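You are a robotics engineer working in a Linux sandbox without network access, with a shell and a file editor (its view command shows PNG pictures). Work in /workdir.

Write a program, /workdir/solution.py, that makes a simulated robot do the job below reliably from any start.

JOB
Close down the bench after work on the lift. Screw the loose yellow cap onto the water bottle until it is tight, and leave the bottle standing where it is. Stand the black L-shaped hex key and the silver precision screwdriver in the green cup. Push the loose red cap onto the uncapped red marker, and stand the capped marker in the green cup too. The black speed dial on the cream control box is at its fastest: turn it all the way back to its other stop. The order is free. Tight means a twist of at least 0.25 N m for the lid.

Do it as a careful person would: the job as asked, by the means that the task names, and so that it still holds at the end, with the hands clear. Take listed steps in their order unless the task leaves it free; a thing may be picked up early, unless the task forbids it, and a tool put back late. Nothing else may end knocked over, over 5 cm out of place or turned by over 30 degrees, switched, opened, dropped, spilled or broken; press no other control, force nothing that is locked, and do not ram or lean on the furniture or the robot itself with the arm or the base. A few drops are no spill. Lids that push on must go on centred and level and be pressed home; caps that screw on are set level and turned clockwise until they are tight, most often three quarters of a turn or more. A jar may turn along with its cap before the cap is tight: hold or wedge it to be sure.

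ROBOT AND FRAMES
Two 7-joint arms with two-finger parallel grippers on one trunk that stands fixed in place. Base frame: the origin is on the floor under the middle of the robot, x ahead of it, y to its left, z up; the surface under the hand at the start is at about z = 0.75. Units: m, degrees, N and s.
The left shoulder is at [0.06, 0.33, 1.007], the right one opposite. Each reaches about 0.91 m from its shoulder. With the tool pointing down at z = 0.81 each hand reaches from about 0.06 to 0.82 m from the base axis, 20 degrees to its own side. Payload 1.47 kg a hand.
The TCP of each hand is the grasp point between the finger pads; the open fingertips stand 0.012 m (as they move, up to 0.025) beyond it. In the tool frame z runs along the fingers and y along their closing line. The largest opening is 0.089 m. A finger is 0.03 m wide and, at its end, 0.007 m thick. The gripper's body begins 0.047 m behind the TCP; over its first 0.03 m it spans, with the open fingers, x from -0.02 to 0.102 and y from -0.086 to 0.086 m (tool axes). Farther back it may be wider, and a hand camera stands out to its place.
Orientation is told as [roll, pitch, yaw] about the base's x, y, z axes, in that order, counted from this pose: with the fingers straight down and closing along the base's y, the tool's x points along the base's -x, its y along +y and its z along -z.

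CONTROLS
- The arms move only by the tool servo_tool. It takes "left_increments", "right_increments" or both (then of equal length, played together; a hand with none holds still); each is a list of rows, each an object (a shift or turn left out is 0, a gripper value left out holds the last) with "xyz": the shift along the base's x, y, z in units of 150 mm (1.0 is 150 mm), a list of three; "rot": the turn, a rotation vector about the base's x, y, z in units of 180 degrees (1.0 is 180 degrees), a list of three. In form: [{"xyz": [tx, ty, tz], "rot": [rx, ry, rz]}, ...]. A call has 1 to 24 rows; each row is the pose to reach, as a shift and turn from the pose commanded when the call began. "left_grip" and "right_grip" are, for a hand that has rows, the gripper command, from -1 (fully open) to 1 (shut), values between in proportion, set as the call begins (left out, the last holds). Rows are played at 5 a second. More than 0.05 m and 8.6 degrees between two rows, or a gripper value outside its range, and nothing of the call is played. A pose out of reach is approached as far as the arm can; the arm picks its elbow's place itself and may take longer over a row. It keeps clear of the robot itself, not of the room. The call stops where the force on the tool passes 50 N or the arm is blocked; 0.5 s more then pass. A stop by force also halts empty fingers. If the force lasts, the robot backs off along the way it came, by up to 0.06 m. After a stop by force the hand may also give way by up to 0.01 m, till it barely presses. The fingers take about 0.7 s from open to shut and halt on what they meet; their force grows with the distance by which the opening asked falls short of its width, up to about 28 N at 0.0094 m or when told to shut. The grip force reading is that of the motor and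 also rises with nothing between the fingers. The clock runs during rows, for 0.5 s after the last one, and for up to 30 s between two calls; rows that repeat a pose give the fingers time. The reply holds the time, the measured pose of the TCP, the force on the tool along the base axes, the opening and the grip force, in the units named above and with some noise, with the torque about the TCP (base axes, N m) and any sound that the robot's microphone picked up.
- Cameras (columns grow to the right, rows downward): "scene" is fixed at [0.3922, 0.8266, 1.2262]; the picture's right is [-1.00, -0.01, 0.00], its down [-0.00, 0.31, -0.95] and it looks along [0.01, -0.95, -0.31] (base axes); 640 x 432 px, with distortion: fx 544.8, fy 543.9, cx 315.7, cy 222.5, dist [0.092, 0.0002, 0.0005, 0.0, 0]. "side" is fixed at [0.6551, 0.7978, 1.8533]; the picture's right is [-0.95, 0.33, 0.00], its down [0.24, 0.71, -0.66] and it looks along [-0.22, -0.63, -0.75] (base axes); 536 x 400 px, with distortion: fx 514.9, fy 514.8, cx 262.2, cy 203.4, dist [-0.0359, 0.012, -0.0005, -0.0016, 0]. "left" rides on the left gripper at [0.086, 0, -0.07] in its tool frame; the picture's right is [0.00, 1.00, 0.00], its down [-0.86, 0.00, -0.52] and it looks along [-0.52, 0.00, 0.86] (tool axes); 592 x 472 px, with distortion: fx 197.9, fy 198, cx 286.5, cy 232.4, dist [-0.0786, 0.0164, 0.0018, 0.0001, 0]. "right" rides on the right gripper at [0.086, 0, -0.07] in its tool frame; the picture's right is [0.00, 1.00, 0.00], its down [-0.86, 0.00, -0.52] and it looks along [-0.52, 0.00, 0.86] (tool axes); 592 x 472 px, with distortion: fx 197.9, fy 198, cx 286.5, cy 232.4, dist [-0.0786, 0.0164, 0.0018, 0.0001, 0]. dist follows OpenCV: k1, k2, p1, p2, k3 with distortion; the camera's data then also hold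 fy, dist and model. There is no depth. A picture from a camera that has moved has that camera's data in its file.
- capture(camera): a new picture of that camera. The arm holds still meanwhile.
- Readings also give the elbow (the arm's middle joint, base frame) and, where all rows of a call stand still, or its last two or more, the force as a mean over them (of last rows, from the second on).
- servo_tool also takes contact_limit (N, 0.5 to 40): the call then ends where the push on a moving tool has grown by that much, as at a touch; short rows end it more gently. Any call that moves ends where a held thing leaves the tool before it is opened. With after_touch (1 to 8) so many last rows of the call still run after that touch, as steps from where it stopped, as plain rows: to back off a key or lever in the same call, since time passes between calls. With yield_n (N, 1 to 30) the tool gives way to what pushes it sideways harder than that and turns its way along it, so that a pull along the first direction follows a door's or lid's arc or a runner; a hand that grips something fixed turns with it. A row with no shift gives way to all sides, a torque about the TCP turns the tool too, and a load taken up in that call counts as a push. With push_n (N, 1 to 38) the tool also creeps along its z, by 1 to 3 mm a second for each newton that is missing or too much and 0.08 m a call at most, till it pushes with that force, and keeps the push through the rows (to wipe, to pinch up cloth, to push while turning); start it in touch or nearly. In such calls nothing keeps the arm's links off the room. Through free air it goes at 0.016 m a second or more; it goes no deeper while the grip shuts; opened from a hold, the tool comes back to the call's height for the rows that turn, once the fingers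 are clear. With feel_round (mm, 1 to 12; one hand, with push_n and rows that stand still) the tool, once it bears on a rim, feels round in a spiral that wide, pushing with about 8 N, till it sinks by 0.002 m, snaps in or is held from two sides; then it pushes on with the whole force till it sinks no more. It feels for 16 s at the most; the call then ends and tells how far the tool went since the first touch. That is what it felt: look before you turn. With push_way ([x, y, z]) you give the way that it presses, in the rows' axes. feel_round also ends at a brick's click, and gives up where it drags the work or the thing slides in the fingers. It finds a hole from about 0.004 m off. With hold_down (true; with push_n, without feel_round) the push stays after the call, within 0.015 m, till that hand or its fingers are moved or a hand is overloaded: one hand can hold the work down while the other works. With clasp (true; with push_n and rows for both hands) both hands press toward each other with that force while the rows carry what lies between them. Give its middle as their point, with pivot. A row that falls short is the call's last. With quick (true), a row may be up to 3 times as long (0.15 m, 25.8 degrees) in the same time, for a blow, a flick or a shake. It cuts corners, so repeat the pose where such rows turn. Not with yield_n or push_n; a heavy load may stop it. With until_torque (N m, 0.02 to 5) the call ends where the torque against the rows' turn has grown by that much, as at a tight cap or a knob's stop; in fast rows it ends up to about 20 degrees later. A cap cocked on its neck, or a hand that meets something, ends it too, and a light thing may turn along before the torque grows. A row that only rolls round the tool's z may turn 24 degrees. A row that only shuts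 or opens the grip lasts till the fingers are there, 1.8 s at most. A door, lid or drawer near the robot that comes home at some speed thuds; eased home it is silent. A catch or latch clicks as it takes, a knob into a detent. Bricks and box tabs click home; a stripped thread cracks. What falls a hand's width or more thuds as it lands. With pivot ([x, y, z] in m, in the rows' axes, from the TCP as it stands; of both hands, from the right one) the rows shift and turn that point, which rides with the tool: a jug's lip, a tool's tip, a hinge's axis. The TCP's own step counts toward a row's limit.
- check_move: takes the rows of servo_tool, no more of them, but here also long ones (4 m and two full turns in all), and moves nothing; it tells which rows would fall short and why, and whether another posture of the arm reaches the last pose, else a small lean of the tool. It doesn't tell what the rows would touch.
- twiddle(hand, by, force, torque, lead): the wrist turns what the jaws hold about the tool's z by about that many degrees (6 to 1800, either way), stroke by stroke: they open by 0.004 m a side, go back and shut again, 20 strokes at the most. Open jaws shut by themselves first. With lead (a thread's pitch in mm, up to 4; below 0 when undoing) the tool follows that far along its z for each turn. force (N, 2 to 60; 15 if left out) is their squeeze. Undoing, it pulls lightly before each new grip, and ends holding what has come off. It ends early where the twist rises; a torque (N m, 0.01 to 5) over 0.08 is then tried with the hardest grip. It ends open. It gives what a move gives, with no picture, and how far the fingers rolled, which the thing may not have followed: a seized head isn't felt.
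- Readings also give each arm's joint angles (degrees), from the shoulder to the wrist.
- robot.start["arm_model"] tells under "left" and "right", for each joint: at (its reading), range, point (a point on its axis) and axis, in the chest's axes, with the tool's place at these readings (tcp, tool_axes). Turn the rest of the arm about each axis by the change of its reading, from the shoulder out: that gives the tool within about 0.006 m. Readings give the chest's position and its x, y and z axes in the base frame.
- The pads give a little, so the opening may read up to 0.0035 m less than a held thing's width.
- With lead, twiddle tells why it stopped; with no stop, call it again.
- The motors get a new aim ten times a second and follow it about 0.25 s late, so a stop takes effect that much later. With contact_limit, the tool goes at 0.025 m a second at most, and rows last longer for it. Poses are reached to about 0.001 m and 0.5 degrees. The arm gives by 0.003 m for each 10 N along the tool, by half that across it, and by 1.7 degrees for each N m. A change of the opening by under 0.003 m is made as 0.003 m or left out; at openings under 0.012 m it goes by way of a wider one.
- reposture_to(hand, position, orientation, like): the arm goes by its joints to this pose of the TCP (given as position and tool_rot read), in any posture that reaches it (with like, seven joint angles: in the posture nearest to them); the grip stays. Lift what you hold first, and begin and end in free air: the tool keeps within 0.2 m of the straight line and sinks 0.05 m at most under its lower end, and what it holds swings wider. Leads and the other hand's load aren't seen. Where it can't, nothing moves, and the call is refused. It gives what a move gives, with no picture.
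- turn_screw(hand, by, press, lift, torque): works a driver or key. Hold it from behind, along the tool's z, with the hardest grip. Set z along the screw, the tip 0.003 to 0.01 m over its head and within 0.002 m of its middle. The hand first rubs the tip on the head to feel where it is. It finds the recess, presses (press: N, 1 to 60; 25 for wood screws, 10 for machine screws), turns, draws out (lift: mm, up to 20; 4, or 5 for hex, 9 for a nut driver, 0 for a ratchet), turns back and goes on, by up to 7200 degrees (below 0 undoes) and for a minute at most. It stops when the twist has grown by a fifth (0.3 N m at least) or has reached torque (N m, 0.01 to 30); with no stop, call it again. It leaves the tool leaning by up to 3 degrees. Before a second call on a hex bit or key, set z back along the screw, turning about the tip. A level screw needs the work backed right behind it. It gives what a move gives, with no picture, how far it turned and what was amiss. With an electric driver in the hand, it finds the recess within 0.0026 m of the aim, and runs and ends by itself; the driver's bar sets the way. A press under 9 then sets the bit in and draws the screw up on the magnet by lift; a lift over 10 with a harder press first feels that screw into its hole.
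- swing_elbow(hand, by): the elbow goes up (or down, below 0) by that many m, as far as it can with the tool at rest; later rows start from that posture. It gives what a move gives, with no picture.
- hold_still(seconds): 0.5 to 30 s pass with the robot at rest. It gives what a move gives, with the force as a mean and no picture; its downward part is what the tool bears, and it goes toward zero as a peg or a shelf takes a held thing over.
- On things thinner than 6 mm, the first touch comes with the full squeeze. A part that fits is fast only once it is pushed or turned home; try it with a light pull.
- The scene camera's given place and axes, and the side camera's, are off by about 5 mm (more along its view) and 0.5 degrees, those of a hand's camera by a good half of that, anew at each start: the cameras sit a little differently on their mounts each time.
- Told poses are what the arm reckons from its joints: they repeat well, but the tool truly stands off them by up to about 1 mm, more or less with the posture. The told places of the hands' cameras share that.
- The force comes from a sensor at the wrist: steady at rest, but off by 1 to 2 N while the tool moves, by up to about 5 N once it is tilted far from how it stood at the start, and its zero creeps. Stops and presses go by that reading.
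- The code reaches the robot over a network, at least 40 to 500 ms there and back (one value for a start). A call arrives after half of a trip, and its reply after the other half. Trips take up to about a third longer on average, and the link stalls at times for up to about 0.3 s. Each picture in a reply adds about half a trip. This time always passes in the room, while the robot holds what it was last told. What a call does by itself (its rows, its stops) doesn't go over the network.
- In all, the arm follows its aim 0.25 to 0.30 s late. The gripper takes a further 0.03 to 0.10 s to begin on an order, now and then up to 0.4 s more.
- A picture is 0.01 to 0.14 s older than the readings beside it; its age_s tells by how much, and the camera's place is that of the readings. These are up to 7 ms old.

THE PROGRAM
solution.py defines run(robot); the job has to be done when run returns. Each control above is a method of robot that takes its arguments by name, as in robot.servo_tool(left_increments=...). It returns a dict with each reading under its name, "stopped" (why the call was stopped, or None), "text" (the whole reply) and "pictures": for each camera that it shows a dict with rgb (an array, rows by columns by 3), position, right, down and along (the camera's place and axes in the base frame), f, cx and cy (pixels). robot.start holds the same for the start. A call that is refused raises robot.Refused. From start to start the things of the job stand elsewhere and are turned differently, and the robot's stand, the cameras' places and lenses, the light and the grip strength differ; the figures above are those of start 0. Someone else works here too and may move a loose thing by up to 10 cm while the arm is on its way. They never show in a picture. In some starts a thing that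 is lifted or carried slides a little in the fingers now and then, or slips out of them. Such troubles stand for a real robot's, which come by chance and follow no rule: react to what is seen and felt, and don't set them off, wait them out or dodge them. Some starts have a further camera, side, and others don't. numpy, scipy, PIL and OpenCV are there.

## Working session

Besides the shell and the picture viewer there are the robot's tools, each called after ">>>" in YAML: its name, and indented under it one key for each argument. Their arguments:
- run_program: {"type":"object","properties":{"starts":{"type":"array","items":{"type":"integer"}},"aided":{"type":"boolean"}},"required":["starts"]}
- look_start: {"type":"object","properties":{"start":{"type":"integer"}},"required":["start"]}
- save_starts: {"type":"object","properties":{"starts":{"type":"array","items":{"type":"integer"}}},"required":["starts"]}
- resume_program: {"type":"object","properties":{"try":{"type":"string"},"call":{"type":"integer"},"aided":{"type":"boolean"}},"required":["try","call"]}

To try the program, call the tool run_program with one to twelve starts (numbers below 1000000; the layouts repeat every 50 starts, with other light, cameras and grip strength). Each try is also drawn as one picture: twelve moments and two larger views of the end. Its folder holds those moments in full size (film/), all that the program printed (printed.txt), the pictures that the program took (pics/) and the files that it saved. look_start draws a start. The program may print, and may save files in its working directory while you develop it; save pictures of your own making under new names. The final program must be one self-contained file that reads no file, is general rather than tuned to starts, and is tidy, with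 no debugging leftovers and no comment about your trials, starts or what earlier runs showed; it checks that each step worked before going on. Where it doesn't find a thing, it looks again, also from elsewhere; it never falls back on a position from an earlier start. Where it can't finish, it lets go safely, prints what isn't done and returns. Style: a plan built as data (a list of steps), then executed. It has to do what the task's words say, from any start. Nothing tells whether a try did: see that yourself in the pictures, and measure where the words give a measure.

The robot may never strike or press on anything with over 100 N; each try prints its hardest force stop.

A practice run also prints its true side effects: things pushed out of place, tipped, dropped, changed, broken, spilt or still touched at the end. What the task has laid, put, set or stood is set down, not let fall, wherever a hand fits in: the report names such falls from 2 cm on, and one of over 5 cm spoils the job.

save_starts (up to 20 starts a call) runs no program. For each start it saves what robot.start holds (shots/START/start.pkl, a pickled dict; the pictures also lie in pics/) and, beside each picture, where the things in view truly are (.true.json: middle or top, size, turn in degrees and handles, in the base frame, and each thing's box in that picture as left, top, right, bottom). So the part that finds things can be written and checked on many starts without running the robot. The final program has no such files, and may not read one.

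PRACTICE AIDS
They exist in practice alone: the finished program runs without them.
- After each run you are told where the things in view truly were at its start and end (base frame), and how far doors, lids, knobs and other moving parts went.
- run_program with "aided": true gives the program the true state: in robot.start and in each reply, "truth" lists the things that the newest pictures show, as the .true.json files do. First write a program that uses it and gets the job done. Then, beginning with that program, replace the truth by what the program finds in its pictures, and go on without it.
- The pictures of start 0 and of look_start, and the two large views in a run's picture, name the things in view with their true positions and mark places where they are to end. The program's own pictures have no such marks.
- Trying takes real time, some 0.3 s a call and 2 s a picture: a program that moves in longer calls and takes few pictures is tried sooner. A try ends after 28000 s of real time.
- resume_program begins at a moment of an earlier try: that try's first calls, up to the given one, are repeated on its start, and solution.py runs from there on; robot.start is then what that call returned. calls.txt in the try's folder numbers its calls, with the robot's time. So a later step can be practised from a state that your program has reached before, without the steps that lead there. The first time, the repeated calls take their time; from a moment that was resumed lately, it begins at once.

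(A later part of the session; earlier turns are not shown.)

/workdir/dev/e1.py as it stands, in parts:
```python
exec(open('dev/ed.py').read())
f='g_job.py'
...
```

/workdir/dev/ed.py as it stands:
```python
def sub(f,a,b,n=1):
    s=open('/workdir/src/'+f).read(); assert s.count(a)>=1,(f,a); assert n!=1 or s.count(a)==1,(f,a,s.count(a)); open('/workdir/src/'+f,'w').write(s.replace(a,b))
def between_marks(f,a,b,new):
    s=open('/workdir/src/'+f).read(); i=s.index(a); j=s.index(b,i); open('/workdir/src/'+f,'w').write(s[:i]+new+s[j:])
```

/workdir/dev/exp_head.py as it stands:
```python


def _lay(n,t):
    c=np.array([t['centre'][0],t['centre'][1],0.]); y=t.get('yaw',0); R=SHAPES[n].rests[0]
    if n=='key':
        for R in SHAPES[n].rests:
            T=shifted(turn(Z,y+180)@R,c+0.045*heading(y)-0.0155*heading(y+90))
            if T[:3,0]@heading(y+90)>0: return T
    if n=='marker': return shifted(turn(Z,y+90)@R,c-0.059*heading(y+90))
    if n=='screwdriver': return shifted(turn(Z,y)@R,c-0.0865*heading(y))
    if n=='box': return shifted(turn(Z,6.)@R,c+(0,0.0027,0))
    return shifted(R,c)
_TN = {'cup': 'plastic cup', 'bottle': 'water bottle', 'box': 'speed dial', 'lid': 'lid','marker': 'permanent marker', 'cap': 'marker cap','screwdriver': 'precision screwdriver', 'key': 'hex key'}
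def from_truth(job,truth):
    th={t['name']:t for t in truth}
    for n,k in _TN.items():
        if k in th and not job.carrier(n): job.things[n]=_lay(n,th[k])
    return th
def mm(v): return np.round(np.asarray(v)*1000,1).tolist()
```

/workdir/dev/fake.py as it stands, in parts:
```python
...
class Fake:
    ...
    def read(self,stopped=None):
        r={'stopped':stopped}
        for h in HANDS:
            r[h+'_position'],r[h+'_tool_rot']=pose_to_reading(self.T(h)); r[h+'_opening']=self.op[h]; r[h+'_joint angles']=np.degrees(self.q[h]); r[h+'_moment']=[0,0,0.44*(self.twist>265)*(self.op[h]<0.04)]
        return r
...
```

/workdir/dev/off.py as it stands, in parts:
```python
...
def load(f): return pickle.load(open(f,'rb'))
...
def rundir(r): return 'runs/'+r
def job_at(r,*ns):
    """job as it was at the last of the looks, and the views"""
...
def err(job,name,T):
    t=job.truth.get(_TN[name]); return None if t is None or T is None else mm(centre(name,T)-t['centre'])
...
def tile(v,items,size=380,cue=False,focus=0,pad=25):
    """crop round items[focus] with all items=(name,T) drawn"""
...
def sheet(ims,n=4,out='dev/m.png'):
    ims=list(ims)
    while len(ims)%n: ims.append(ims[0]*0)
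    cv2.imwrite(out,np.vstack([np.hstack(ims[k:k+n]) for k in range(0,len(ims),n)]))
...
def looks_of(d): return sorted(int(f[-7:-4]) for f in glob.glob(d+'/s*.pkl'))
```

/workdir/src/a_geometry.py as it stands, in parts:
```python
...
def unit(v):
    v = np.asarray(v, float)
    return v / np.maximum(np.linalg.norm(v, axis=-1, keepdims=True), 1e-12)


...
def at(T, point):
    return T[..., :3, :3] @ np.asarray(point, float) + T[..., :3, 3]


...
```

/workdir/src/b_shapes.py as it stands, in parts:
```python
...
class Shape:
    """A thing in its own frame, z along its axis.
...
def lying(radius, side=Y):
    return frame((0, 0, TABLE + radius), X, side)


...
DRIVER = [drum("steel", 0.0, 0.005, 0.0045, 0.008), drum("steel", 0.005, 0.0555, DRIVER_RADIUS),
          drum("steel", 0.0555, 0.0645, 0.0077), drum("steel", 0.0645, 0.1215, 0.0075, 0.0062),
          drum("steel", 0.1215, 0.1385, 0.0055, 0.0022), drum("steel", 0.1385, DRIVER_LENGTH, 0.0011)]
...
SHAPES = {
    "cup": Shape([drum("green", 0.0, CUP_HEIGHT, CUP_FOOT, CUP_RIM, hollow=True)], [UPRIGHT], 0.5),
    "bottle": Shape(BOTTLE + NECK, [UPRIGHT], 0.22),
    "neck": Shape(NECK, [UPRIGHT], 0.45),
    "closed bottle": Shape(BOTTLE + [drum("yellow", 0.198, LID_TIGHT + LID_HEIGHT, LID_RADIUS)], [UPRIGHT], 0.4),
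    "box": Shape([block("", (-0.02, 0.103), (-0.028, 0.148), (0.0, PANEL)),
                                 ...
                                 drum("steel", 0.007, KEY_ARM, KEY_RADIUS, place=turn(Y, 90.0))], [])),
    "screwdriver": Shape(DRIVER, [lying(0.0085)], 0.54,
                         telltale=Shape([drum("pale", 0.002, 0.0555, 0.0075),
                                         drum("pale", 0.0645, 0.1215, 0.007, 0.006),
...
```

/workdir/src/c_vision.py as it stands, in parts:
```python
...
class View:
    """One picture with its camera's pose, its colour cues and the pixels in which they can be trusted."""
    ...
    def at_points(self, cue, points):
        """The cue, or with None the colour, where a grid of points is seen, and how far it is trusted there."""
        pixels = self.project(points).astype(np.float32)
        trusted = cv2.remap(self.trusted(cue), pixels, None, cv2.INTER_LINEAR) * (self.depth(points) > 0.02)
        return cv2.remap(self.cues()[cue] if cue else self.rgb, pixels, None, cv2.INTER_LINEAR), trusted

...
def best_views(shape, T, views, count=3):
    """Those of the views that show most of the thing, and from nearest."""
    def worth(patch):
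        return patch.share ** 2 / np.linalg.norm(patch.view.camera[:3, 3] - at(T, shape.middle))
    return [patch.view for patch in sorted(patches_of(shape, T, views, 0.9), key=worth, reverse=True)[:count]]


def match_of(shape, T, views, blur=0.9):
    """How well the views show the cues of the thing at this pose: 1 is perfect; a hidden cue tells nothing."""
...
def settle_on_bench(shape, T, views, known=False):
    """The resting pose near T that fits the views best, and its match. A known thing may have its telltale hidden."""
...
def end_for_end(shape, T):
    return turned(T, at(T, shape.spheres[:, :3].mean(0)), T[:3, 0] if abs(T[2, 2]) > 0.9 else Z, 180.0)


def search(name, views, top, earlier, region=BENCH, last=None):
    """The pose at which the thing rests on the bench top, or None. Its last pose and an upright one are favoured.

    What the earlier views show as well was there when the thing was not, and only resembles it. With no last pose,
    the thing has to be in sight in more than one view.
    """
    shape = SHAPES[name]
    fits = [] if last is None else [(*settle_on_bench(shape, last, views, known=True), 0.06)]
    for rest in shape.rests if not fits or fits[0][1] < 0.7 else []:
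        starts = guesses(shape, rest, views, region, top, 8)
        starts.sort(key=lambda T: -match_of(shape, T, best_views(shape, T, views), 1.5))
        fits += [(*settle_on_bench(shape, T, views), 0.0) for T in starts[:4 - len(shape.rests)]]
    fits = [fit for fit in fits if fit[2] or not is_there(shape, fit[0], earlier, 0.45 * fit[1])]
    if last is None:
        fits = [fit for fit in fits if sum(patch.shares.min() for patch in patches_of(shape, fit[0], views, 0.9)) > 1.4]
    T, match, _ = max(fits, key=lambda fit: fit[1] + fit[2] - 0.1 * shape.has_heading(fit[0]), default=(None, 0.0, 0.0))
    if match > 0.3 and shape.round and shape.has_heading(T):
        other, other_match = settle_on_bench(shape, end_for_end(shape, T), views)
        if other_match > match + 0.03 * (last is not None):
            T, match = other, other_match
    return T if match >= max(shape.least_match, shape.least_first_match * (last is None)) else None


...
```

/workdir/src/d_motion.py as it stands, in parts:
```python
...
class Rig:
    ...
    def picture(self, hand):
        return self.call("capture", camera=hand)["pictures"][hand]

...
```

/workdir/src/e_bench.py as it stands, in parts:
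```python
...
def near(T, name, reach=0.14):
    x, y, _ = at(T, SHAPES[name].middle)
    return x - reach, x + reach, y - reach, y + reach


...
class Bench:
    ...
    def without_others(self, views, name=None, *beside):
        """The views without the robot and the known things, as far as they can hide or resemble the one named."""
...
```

```bash
cd /workdir; grep "found" runs/045_start83/log.txt | head -9 | cut -c1-140; cat > dev/t2.py <<'E'
exec(open('dev/off.py').read())
r='045_start83'; ims=[]
print(looks_of(rundir(r))[:12])
for n in (120,123):
    job,vs=job_at(r,n); v=vs[0]; true=_lay('screwdriver',job.truth['precision screwdriver']); T=job.things['screwdriver']; sh=SHAPES['screwdriver']
    cl=job.without_others(vs,'screwdriver')
    for w,P in(('last',T),('flip',end_for_end(sh,T)),('true',true)):
        Q,m=settle_on_bench(sh,P,cl); print(n,w,'%.2f'%m,'steel %.2f tell %.2f'%(match_of(sh,Q,cl),match_of(sh.telltale,Q,cl)),err(job,'screwdriver',Q))
    ims+=[tile(v,[('screwdriver',true)],size=520,pad=50),tile(v,[('screwdriver',true),('screwdriver',T)],size=520,pad=50),tile(cl[0],[('screwdriver',true),('screwdriver',T)],size=520,cue=True,pad=50)]
    ims[-3]=tile(v,[('screwdriver',true)][:1],size=520,pad=50)
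sheet(ims,3)
E
python dev/t2.py; sed -n 130,194p src/c_vision.py
```

```text
 14    29   found cup at [571.0, 99.0, 800.0] err [1.3, -0.9, 0.0] tilt 0/0
 14    29   found box at [744.0, 45.0, 804.0] err [1.8, -1.7, -0.0] head 5.4 dialyaw 70.0
 14    29   found bottle at [477.0, 134.0, 856.0] err [0.1, 3.3, 0.5] tilt 0/0
 14    29   found marker at [449.0, 48.0, 759.0] err [0.2, -1.7, 0.0] dyaw 0.2
 14    29   found lid at [652.0, -149.0, 756.0] err [2.0, 1.0, 0.5] tilt 0/0
 14    29   found cap at [370.0, 211.0, 773.0] err [0.2, 0.4, 0.0] tilt 0/0
 14    29   found screwdriver at [436.0, -100.0, 758.0] err [-28.0, -23.2, -0.5] dyaw -177.4
 14    29   found key at [504.0, 297.0, 753.0] err [0.4, 0.9, 0.8] dyaw 0.2
271   586     found cup at [544.0, 108.0, 800.0] err [-17.9, -21.9, 18.0] tilt 0/86
[0, 0, 1, 4, 5, 7, 8, 11, 11, 14, 18, 18]
120 last 0.74 steel 0.75 tell 0.74 [-30.9, -23.1, -0.5]
120 flip 0.76 steel 0.77 tell 0.75 [-2.4, -3.3, -0.5]
120 true 0.81 steel 0.80 tell 0.81 [2.9, -0.1, -0.5]
123 last 0.76 steel 0.78 tell 0.75 [-33.1, -23.1, -0.5]
123 flip 0.71 steel 0.76 tell 0.67 [-5.7, -4.9, -0.5]
123 true 0.81 steel 0.83 tell 0.79 [3.0, 0.9, -0.5]
                                 for pieces in (alike, before, behind))
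        view.unique, view.seen, view.backed = self.unique & alike, self.seen & alike & before, self.backed & behind
        return view

    def unglared(self, cue):
        """A copy of this view in which streaks of glare amid the cue have that cue too."""
        view, layer = copy.copy(self), self.cues()[cue]
        streaks = ramp(self.rgb[..., 0], 244, 252) * cv2.morphologyEx(layer, cv2.MORPH_CLOSE, disc(15))
        view.maps = {**self.maps, cue: np.maximum(layer, streaks)}
        return view

    def back_with(self, top):
        """Notes where the bench top, a convex outline, is the background: grey things stand out only there."""
        picture, (rows, columns) = self.picture, self.seen.shape
        pixels = np.stack(np.meshgrid(np.arange(2.0, columns, 4), np.arange(2.0, rows, 4)), -1)
        lens = np.array([[picture["f"], 0, picture["cx"]], [0, picture.get("fy", picture["f"]), picture["cy"]], Z])
        rays = cv2.undistortPoints(pixels.reshape(-1, 1, 2), lens, np.array(picture.get("dist", np.zeros(5)), float))
        rays = np.pad(rays[:, 0], ((0, 0), (0, 1)), constant_values=1.0) @ self.camera[:3, :3].T
        spots = self.camera[:3, 3] + rays * ((TABLE - self.camera[2, 3]) / np.minimum(rays[:, 2:], -1e-6))
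        inside = np.maximum(inset(top, spots), -0.1).reshape(pixels.shape[:2])
        self.backed = (cv2.resize(inside, (columns, rows)) > 0.001).astype(np.uint8)

    def trusted(self, cue):
        if cue in GREY_CUES:
            return (self.seen & self.backed).astype(np.float32)
        return (self.seen | self.unique & (self.cues()[cue] > 0.6) if cue else self.seen).astype(np.float32)

    def at_points(self, cue, points):
        """The cue, or with None the colour, where a grid of points is seen, and how far it is trusted there."""
        pixels = self.project(points).astype(np.float32)
        trusted = cv2.remap(self.trusted(cue), pixels, None, cv2.INTER_LINEAR) * (self.depth(points) > 0.02)
        return cv2.remap(self.cues()[cue] if cue else self.rgb, pixels, None, cv2.INTER_LINEAR), trusted

    def wood_colour(self):
        """The hue of the bench top in this picture, or the one given if little of the bench is seen."""
        colours, seen = self.at_points(None, level_grid((0.33, 0.8, -0.45, 0.5), TABLE, 0.008))
        r, g, b = colours[seen > 0.9].T + 1
        woody = (r > g) & (g > b) & (r < 1.35 * g) & (b > 0.5 * g) & (r > 1.15 * b) & (g > 50) & (r < 252)
        if woody.sum() > 150:
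            return np.array([np.median(r[woody] / g[woody]), 1.0, np.median(b[woody] / g[woody])])
        return self.wood

    def cues(self):
        """For each colour cue, how surely each pixel has it."""
        if self.maps is None:
            self.wood = self.wood_colour()
            r, g, b = np.moveaxis(self.rgb / (self.wood / WOOD).astype(np.float32), 2, 0)
            maps = {"red": ramp((r - g - abs(g - b)) / (r + 15), 0.08, 0.45),
                    "yellow": ramp((b + 8) / (np.minimum(r, g) + 8), 0.72, 0.48) * ramp(r / (g + 1), 0.85, 1.0),
                    "green": ramp((g - np.maximum(r, b)) / (g + 12), 0.04, 0.24),
                    "blue": ramp((b - r) / (b + 25), 0.15, 0.35) * ramp(b / (g + 1), 1.0, 1.15)}
            maps["yellow"] *= ramp(g / (r + 1), 0.5, 0.62)
            plain = 1 - np.max(list(maps.values()), 0)
            glare = ramp(self.rgb[..., 0], 244, 252)
            grey = ramp((b + 6) / (r + 6), 0.79, 0.91) * plain
            woody = np.minimum(plain, 1 - grey * (1 - glare)) * self.seen * (g > 45) + 1e-4
            light = (g + 1) / (cv2.blur(woody * (g + 1), (41, 41)) / cv2.blur(woody, (41, 41)))
            dark = np.maximum(ramp(light, 0.86, 0.52), ramp(g, 45, 25)) * plain
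            maps["pale"] = grey * ramp(light, 0.45, 0.7) * (1 - glare * ramp(self.rgb[..., 2], 250, 238))
            maps["label"] = np.maximum(maps["pale"], maps["green"])
            maps["steel"] = np.maximum(grey * (1 - glare), dark)
            maps["clutter"] = np.max([maps["steel"], maps["pale"], 1 - plain], 0)
            self.maps = maps
        return self.maps
```

View /workdir/dev/m.png

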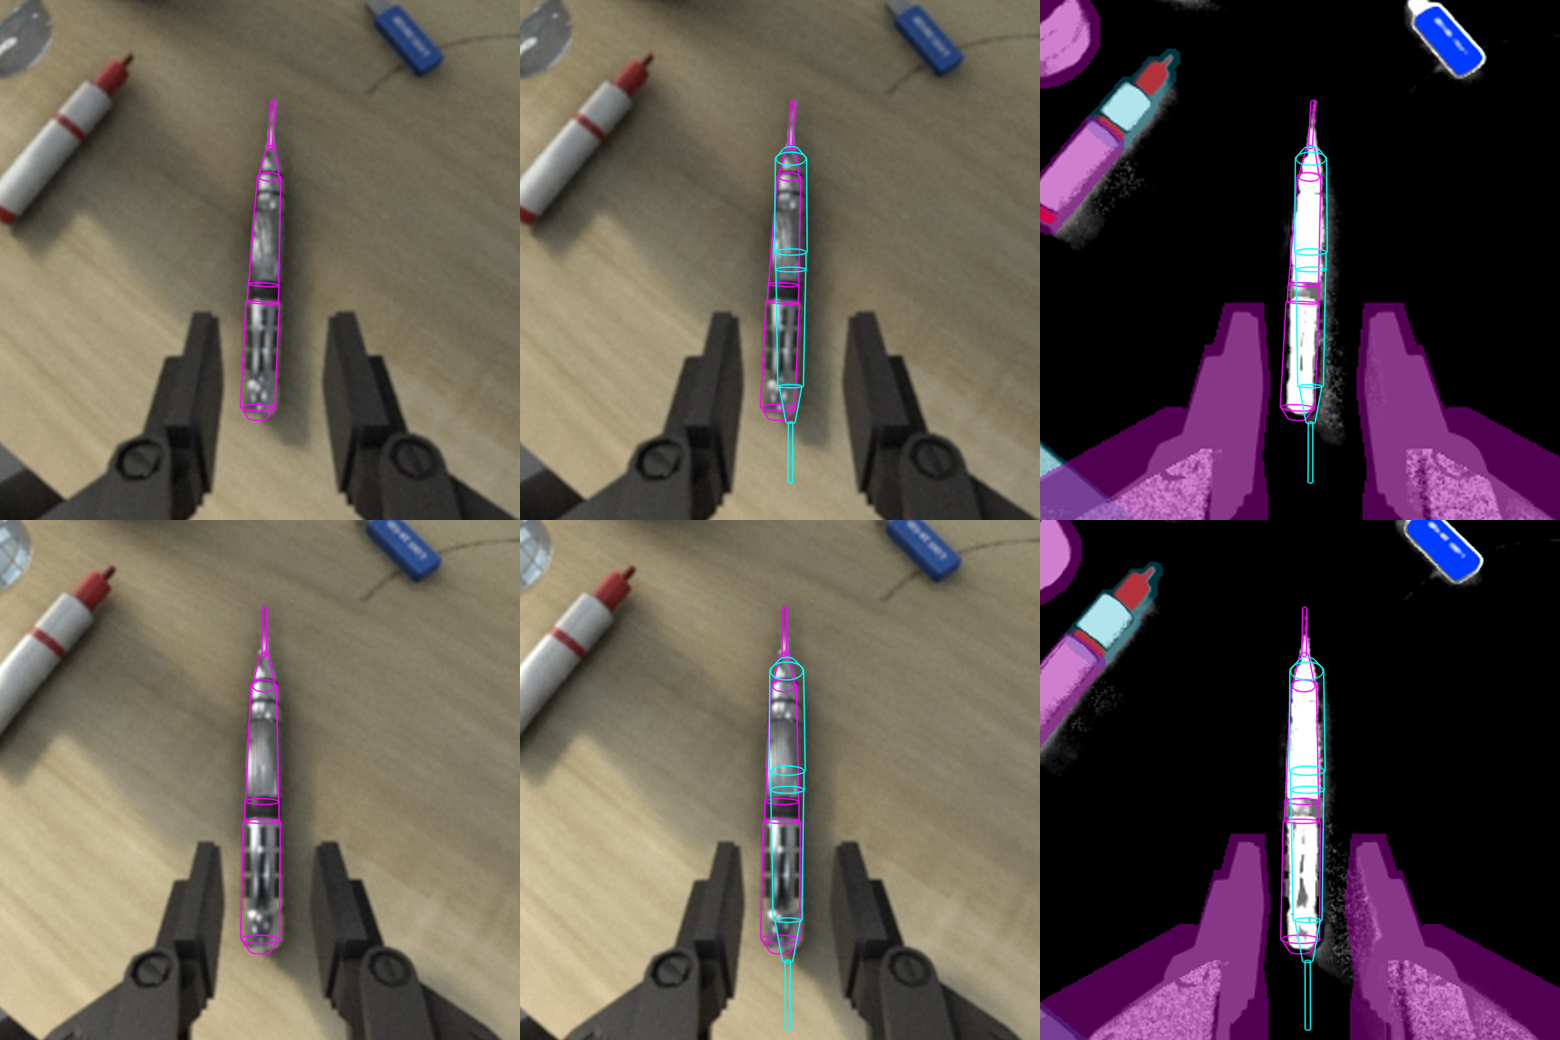

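```bash
cd /workdir; cat > dev/sdset.py <<'E'
"""collects views of the lying screwdriver with its true pose"""
exec(open('dev/off.py').read()); import re,os
out=[]
for d in sorted(glob.glob('runs/03[2-8]_*')+glob.glob('runs/04[05]_*')):
    if not os.path.exists(d+'/log.txt'): continue
    r=d[5:]; L=open(d+'/log.txt').read()
    ns=[int(m[1]) for m in re.finditer(r'^ *(\d+) +\d+ +refit screwdriver at',L,re.M)][:2]
    first=re.search(r'^ *(\d+) +\d+ +found screwdriver at .*dyaw (\S+)',L,re.M)
    if first and abs(float(first[2]))>30: print('survey reversed',r,first[2])
    for m in re.finditer(r'^ *(\d+) +\d+ +refit screwdriver at .*dyaw (\S+)',L,re.M):
        if abs(float(m[2]))>30 and r!='045_start83': print('refit reversed',r,m[1],m[2])
    for n in ns:
        try: job,vs=job_at(r,n)
        except Exception as e: print(r,n,e); continue
        if 'screwdriver' not in job.things or 'precision screwdriver' not in job.truth: continue
        v=job.without_others(vs,'screwdriver')[0]; v.rgb=v.rgb.astype(np.uint8); v.picture={k:x for k,x in v.picture.items() if k!='rgb'}
        v.maps={k:x.astype(np.float16) for k,x in v.maps.items() if k in('steel','pale')}
        out.append((r,n,v.__dict__,_lay('screwdriver',job.truth['precision screwdriver']),job.top))
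pickle.dump(out,open('dev/sdset.pkl','wb')); print(len(out))
E
time python dev/sdset.py; df -h /workdir | tail -1; sed -n 1,58p src/b_shapes.py
```

```text
refit reversed 032_start50 129 -178.2
survey reversed 045_start83 -177.4
138
/dev/vda        252G   17G   65G  21% /


# ---------------------------------------------------------------- what the things look like

@dataclass
class Part:
    """A convex piece of a thing: its colour cue, the points of its outline and spheres that fill it."""
    cue: str
    outline: np.ndarray
    spheres: np.ndarray


def drum(cue, low, high, radius, top_radius=None, place=np.eye(4), hollow=False):
    top_radius = radius if top_radius is None else top_radius
    circle = heading(np.arange(0.0, 360.0, 15.0 if radius < 0.02 else 7.5))
    rings = np.linspace((low, radius), (high, top_radius), 2 + int((high - low) / 0.005))
    wall = circle * rings[:, None, 1:] + Z * rings[:, None, :1]
    if hollow:
        spheres = np.pad(wall.reshape(-1, 3), ((0, 0), (0, 1)))
    elif radius < 0.01:
        inset = np.minimum(rings[:, 1] * 0.8, (high - low) / 2)
        spheres = np.pad(np.stack([np.clip(rings[:, 0], low + inset, high - inset), rings[:, 1]], 1), ((0, 0), (2, 0)))
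    else:
        spheres = np.pad(np.concatenate([wall[:, ::2] * (k, k, 1) for k in (0.3, 0.65, 1.0)], 1).reshape(-1, 3),
                         ((0, 0), (0, 1)))
    return Part(cue, apply(place, wall[[0, -1]].reshape(-1, 3)), moved_spheres(place, spheres))


def block(cue, xs, ys, zs):
    lattice = [np.linspace(a, b, 2 + int((b - a) / 0.007)) for a, b in (xs, ys, zs)]
    return Part(cue, np.array(list(itertools.product(xs, ys, zs))), np.array(list(itertools.product(*lattice, [0.0]))))


@dataclass
class Shape:
    """A thing in its own frame, z along its axis.

    Parts without a cue are solid but are not compared; where a clear or glossy part is, the picture tells nothing.
    """
    parts: list
    rests: list                 # the poses in which it can rest on the bench at the origin
    least_match: float = 0.5
    least_first_match: float = 0.0      # where it was not known to be
    round: bool = True
    telltale: object = None     # the pieces of it without which it is something else

    def __post_init__(self):
        self.outline = np.concatenate([part.outline for part in self.parts])
        self.spheres = np.concatenate([part.spheres for part in self.parts])
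        self.middle = (self.outline.min(0) + self.outline.max(0)) / 2
        self.cues = sorted({part.cue for part in self.parts} - {"", "clear"})

    def has_heading(self, T):
        return not self.round or bool(abs(T[2, 2]) < 0.9)


def lying(radius, side=Y):
    return frame((0, 0, TABLE + radius), X, side)
real	0m9.556s
user	0m7.497s
sys	0m2.005s
```

```bash
cd /workdir; cat > dev/sdlib.py <<'E'
exec(open('dev/off.py').read())
def sdset():
    out=[]
    for r,n,d,true,top in load('dev/sdset.pkl'):
        v=View.__new__(View); v.__dict__.update(d); v.rgb=v.rgb.astype(np.float32); v.maps={k:x.astype(np.float32) for k,x in v.maps.items()}; out.append((r,n,v,true,top))
    return out
E
cat > dev/t3.py <<'E'
exec(open('dev/sdlib.py').read()); sh=SHAPES['screwdriver']; ims=[]
for r,n,v,true,top in sdset()[::2][:68]:
    T,m=settle_on_bench(sh,true,[v]); side=np.cross(Z,T[:3,2])
    g=T[:3,3]+np.arange(-0.04,0.18,0.0005)[None,:,None]*T[:3,2]+np.arange(-0.014,0.0141,0.0005)[:,None,None]*side
    im,tr=v.at_points(None,g); im=im[...,::-1].astype(np.uint8).copy(); im[tr<0.5]//=2; cv2.putText(im,r[9:],(2,14),0,.45,(0,0,255),1); ims.append(im)
sheet(ims,4)
E
python dev/t3.py
```

```text
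(no output)
```

View /workdir/dev/m.png

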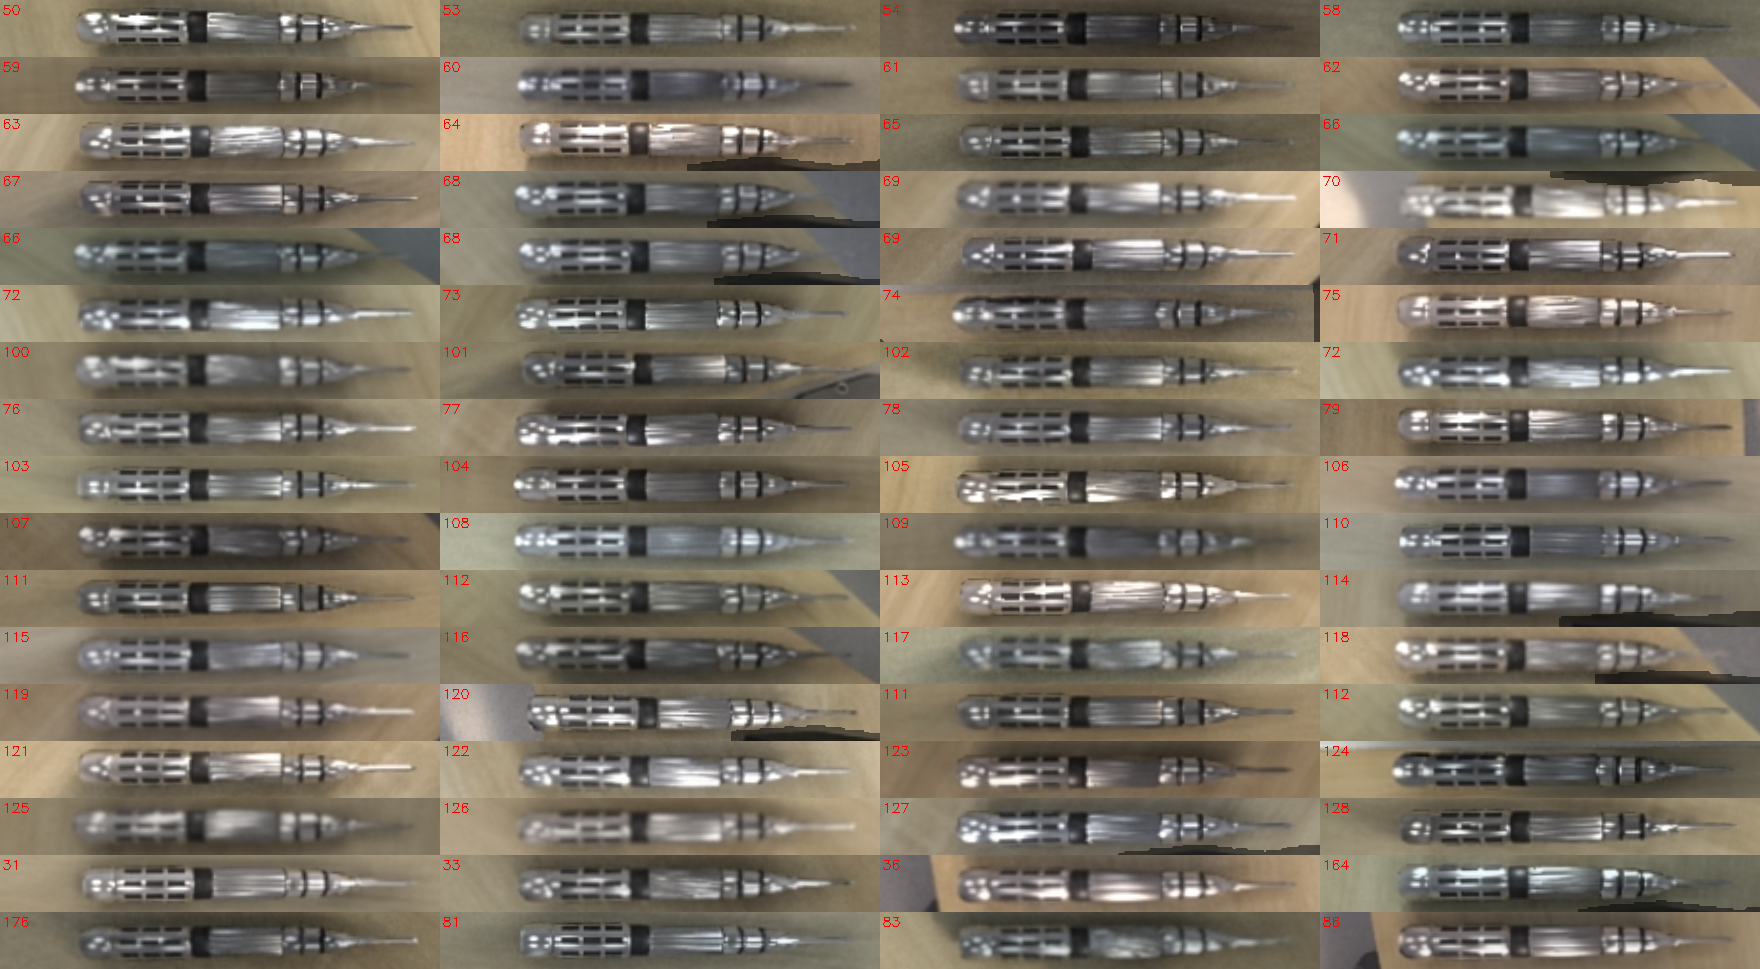

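```bash
cd /workdir; cat > dev/t4.py <<'E'
exec(open('dev/sdlib.py').read()); sh=SHAPES['screwdriver']; P=[]; fits=[]
for r,n,v,true,top in sdset():
    T,m=settle_on_bench(sh,true,[v]); R,mr=settle_on_bench(sh,end_for_end(sh,T),[v]); B,mb=settle_on_bench(sh,end_for_end(sh,R),[v]); fits.append((T,m,R,mr,B,mb))
    side=np.cross(Z,T[:3,2])
    g=T[:3,3]+np.arange(0,0.14,0.001)[None,:,None]*T[:3,2]+np.arange(-0.004,0.0041,0.001)[:,None,None]*side
    p=np.log(v.at_points(None,g)[0].mean((0,2))+10); P.append(p-p[5:125].mean())
pickle.dump(fits,open('dev/sdfits.pkl','wb'))
P=np.array(P); k=P[:,50:70]; c=50+ndimage.uniform_filter1d(P,9,axis=1)[:,50:70].argmin(1); print('ring at',np.percentile(c,[0,10,50,90,100]))
A=np.array([np.roll(p,60-x) for p,x in zip(P,c)]); print(np.round(100*A.mean(0)).astype(int).tolist()); print(np.round(100*A.std(0)).astype(int)[::4].tolist())
d=np.array([(f[1]-f[3],f[5]-f[3]) for f in fits]); print('true - reversed',np.percentile(d[:,0],[0,2,10,50]).round(2),'back - reversed',np.percentile(d[:,1],[0,2,10,50]).round(2))
E
time python dev/t4.py
```

```text
ring at [53. 58. 59. 60. 64.]
[7, 7, 15, 18, 20, 24, 27, 30, 30, 29, 26, 24, 24, 27, 27, 24, 18, 17, 18, 16, 6, -2, -3, -2, -1, 0, 1, 3, 10, 22, 25, 17, 8, 6, 6, 6, 6, 5, 5, 9, 18, 21, 12, 4, 2, 3, 3, 3, 3, 3, 8, 19, 25, 24, 15, -12, -55, -72, -71, -70, -71, -71, -72, -73, -58, -14, 11, 14, 15, 15, 15, 15, 15, 14, 13, 12, 11, 10, 9, 8, 7, 6, 6, 5, 4, 3, 2, 1, 0, -1, -2, -3, -3, -4, -4, -4, -5, -5, -5, -5, -6, -8, -7, 8, 17, 16, 12, 9, 6, -3, -30, -55, -36, 3, 11, 10, 10, 10, 10, 9, -5, -39, -60, -33, -1, 7, 8, 10, 12, 12, 10, 9, 8, 6, 4, 2, 1, 3, 5, 5]
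[21, 21, 13, 12, 21, 18, 15, 16, 15, 15, 15, 12, 13, 13, 19, 7, 18, 12, 12, 12, 12, 12, 15, 19, 24, 29, 18, 15, 30, 16, 20, 24, 16, 21, 21]
true - reversed [0.04 0.07 0.09 0.14] back - reversed [0.01 0.02 0.05 0.13]
real	0m24.214s
user	0m23.233s
sys	0m1.163s
```

```bash
cd /workdir; python - <<'E'
exec(open('dev/ed.py').read())
sub('b_shapes.py','''    telltale: object = None     # the pieces of it without which it is something else
''','''    telltale: object = None     # the pieces of it without which it is something else
    bands: tuple = ()           # the stretches of its axis on which it is dark all round
''')
sub('b_shapes.py','''    "screwdriver": Shape(DRIVER, [lying(0.0085)], 0.54,
''','''    "screwdriver": Shape(DRIVER, [lying(0.0085)], 0.54, bands=((0.0555, 0.0645), (0.1095, 0.1125), (0.1195, 0.1225)),
''')
sub('c_vision.py','''def search(name, views,''','''def banding(shape, T, views):
    """How well, up to 1, the views show the thing's dark bands within a centimetre of where this pose has them."""
    along, fits = np.arange(-0.004, 0.136, 0.001), [0.0]
    dark = sum(((along > low) & (along < high) for low, high in shape.bands), 0.0 * along)
    for view in best_views(shape, T, views) if shape.bands else []:
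        aside = unit(np.cross(T[:3, 2], T[:3, 3] - view.camera[:3, 3]))
        strip = T[:3, 3] + along[:, None] * T[:3, 2] + np.linspace(-0.004, 0.004, 7)[:, None, None] * aside
        colours, seen = view.at_points(None, strip)
        shade, wanted = (ndimage.gaussian_filter1d(line, 1.0) - ndimage.gaussian_filter1d(line, 10.0)
                         for line in (-np.log(colours.mean((0, 2)) + 10), dark))
        shade = unit(shade * (seen.min(0) > 0.5))
        fits.append(max(shade @ unit(np.roll(wanted, shift)) for shift in range(-10, 11)))
    return max(fits)


def search(name, views,''')
sub('c_vision.py','''        if other_match > match + 0.03 * (last is not None):
            T, match = other, other_match''','''        by_bands = banding(shape, other, views) - banding(shape, T, views)
        if other_match + 0.5 * by_bands > match + 0.03 * (last is not None):
            T, match = other, other_match''')
E
cat > dev/t5.py <<'E'
exec(open('dev/sdlib.py').read()); sh=SHAPES['screwdriver']; out=[]; bad=0
for (r,n,v,true,top),(T,m,R,mr,B,mb) in zip(sdset(),load('dev/sdfits.pkl')):
    out.append([banding(sh,P,[v]) for P in (T,R,B)])
    for last in (T,R):
        F=search('screwdriver',[v],top,[],near(last,'screwdriver'),last)
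        if F is None or F[:3,2]@true[:3,2]<0.9: print('wrong',r,n,F is None,np.round(out[-1],2))
o=np.array(out); print('true',np.percentile(o[:,0],[0,2,10,50]).round(2),'reversed',np.percentile(o[:,1],[50,90,100]).round(2),'back',np.percentile(o[:,2],[0,2,10,50]).round(2),'margin',np.percentile(o[:,2]-o[:,1],[0,2,10,50]).round(2))
E
time python dev/t5.py; cat dev/surv.py | head -40
```

```text
wrong 034_start69 116 False [0.7  0.15 0.69]
wrong 037_start115 149 False [0.81 0.04 0.81]
wrong 037_start118 136 False [0.71 0.11 0.72]
wrong 037_start120 182 False [0.75 0.19 0.77]
wrong 038_start128 147 False [0.57 0.28 0.57]
wrong 045_start81 159 False [0.78 0.08 0.75]
true [0.5  0.66 0.71 0.79] reversed [0.15 0.24 0.5 ] back [0.18 0.55 0.71 0.79] margin [0.   0.34 0.52 0.64]
"""Offline re-run of the first survey on stored runs; also the best look-alike of each thing."""
exec(open('dev/off.py').read())
runs=sys.argv[1:]
for r in runs:
    ns=[n for n in looks_of('runs/'+r) if n not in (0,900)]
    first=[0,900]+ns[:4]
    ds=[load(f'runs/{r}/s%03d.pkl'%n) for n in first+ns[4:6]]
    job,_=job_at(r,ns[4]); job.things={}; job.held={}; job.in_cup={}; job.earlier=[]; job.wood=dict.fromkeys(HANDS,WOOD)
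    job.truth={}
    for d in ds[:6]: job.truth.update(d['truth'])
    job.top=None; views=[job.view(*d['stance']) for d in ds[:6]]
    job.top=find_bench_top(job.without_others(views))
    for v in views: v.back_with(job.top)
    out=[]
    for name in job.loose:
        vs=job.without_others(views,name); T=search(name,vs,job.top,[])
        if T is None: out.append(name[:3]+' NONE'); continue
        job.things[name]=T; e=err(job,name,T); e=-1 if e is None else np.linalg.norm(e[:2])
        s='%s %.2f%s'%(name[:3],settle_on_bench(SHAPES[name],T,vs)[1],' ERR%.0f'%e if e>6 else ' ?'*int(e<0))
        if name in ('screwdriver','key','lid','cap'):
            hv=[v.hiding(alike=pieces_of(name,T)) for v in vs]; lm=SHAPES[name].least_match; SHAPES[name].least_match=0.3
            F=search(name,hv,job.top,[]); SHAPES[name].least_match=lm
            if F is not None: s+='(%.2f@%d,%d)'%(settle_on_bench(SHAPES[name],F,hv)[1],*(100*centre(name,F)[:2]))
        out.append(s)
    print(r,' '.join(out),flush=True)
real	0m46.280s
user	0m45.433s
sys	0m0.978s
```

```bash
cd /workdir; cat > dev/t6.py <<'E'
exec(open('dev/sdlib.py').read()); sh=SHAPES['screwdriver']; ims=[]
for (r,n,v,true,top),(T,m,R,mr,B,mb) in zip(sdset(),load('dev/sdfits.pkl')):
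    bs=[banding(sh,P,[v]) for P in (T,R,B)]
    if (r,n) in (('034_start69',116),('037_start115',149),('037_start118',136),('037_start120',182),('038_start128',147),('045_start81',159)) or bs[2]-bs[1]<0.3:
        for w,last in (('T',T),('R',R)):
            F=search('screwdriver',[v],top,[],near(last,'screwdriver'),last)
            print(r,n,w,'dot %.2f'%(F[:3,2]@true[:3,2]),mm(at(F,sh.middle)-at(true,sh.middle)),'m %.2f %.2f %.2f'%(m,mr,mb),np.round(bs,2),'F %.2f %.2f'%(settle_on_bench(sh,F,[v])[1],banding(sh,F,[v])))
        ims.append(tile(v,[('screwdriver',T),('screwdriver',F)],pad=70))
sheet(ims)
E
python dev/t6.py
```

```text
034_start66 131 T dot 1.00 [-0.1, -1.0, 0.0] m 0.85 0.75 0.78 [0.8  0.5  0.79] F 0.84 0.81
034_start66 131 R dot 1.00 [2.1, 2.5, 0.0] m 0.85 0.75 0.78 [0.8  0.5  0.79] F 0.85 0.80
034_start69 116 T dot 1.00 [-0.0, 1.0, 0.0] m 0.80 0.68 0.73 [0.7  0.15 0.69] F 0.80 0.72
034_start69 116 R dot -1.00 [22.0, -21.6, 0.0] m 0.80 0.68 0.73 [0.7  0.15 0.69] F 0.72 0.19
037_start115 149 T dot 1.00 [-0.9, 3.4, 0.0] m 0.80 0.69 0.73 [0.81 0.04 0.81] F 0.81 0.82
037_start115 149 R dot -1.00 [5.4, -30.0, 0.0] m 0.80 0.69 0.73 [0.81 0.04 0.81] F 0.71 0.37
037_start118 136 T dot 1.00 [-2.3, -1.6, 0.0] m 0.79 0.70 0.73 [0.71 0.11 0.72] F 0.79 0.71
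037_start118 136 R dot -1.00 [21.6, 21.3, 0.0] m 0.79 0.70 0.73 [0.71 0.11 0.72] F 0.71 0.23
037_start120 182 T dot 1.00 [-0.0, -0.1, 0.0] m 0.78 0.69 0.78 [0.75 0.19 0.77] F 0.78 0.75
037_start120 182 R dot -1.00 [-31.2, -6.5, 0.0] m 0.78 0.69 0.78 [0.75 0.19 0.77] F 0.76 0.54
038_start128 147 T dot 1.00 [0.9, 1.0, 0.0] m 0.79 0.73 0.79 [0.57 0.28 0.57] F 0.78 0.57
038_start128 147 R dot -1.00 [-3.6, -31.6, 0.0] m 0.79 0.73 0.79 [0.57 0.28 0.57] F 0.73 0.26
040_start31 126 T dot 1.00 [2.1, -2.6, 0.0] m 0.77 0.70 0.76 [0.65 0.18 0.18] F 0.77 0.66
040_start31 126 R dot 1.00 [-1.0, -1.6, 0.0] m 0.77 0.70 0.76 [0.65 0.18 0.18] F 0.77 0.60
045_start81 159 T dot 1.00 [0.8, 2.8, 0.0] m 0.82 0.70 0.75 [0.78 0.08 0.75] F 0.82 0.77
045_start81 159 R dot -1.00 [-1.7, -30.6, 0.0] m 0.82 0.70 0.75 [0.78 0.08 0.75] F 0.72 0.39
```

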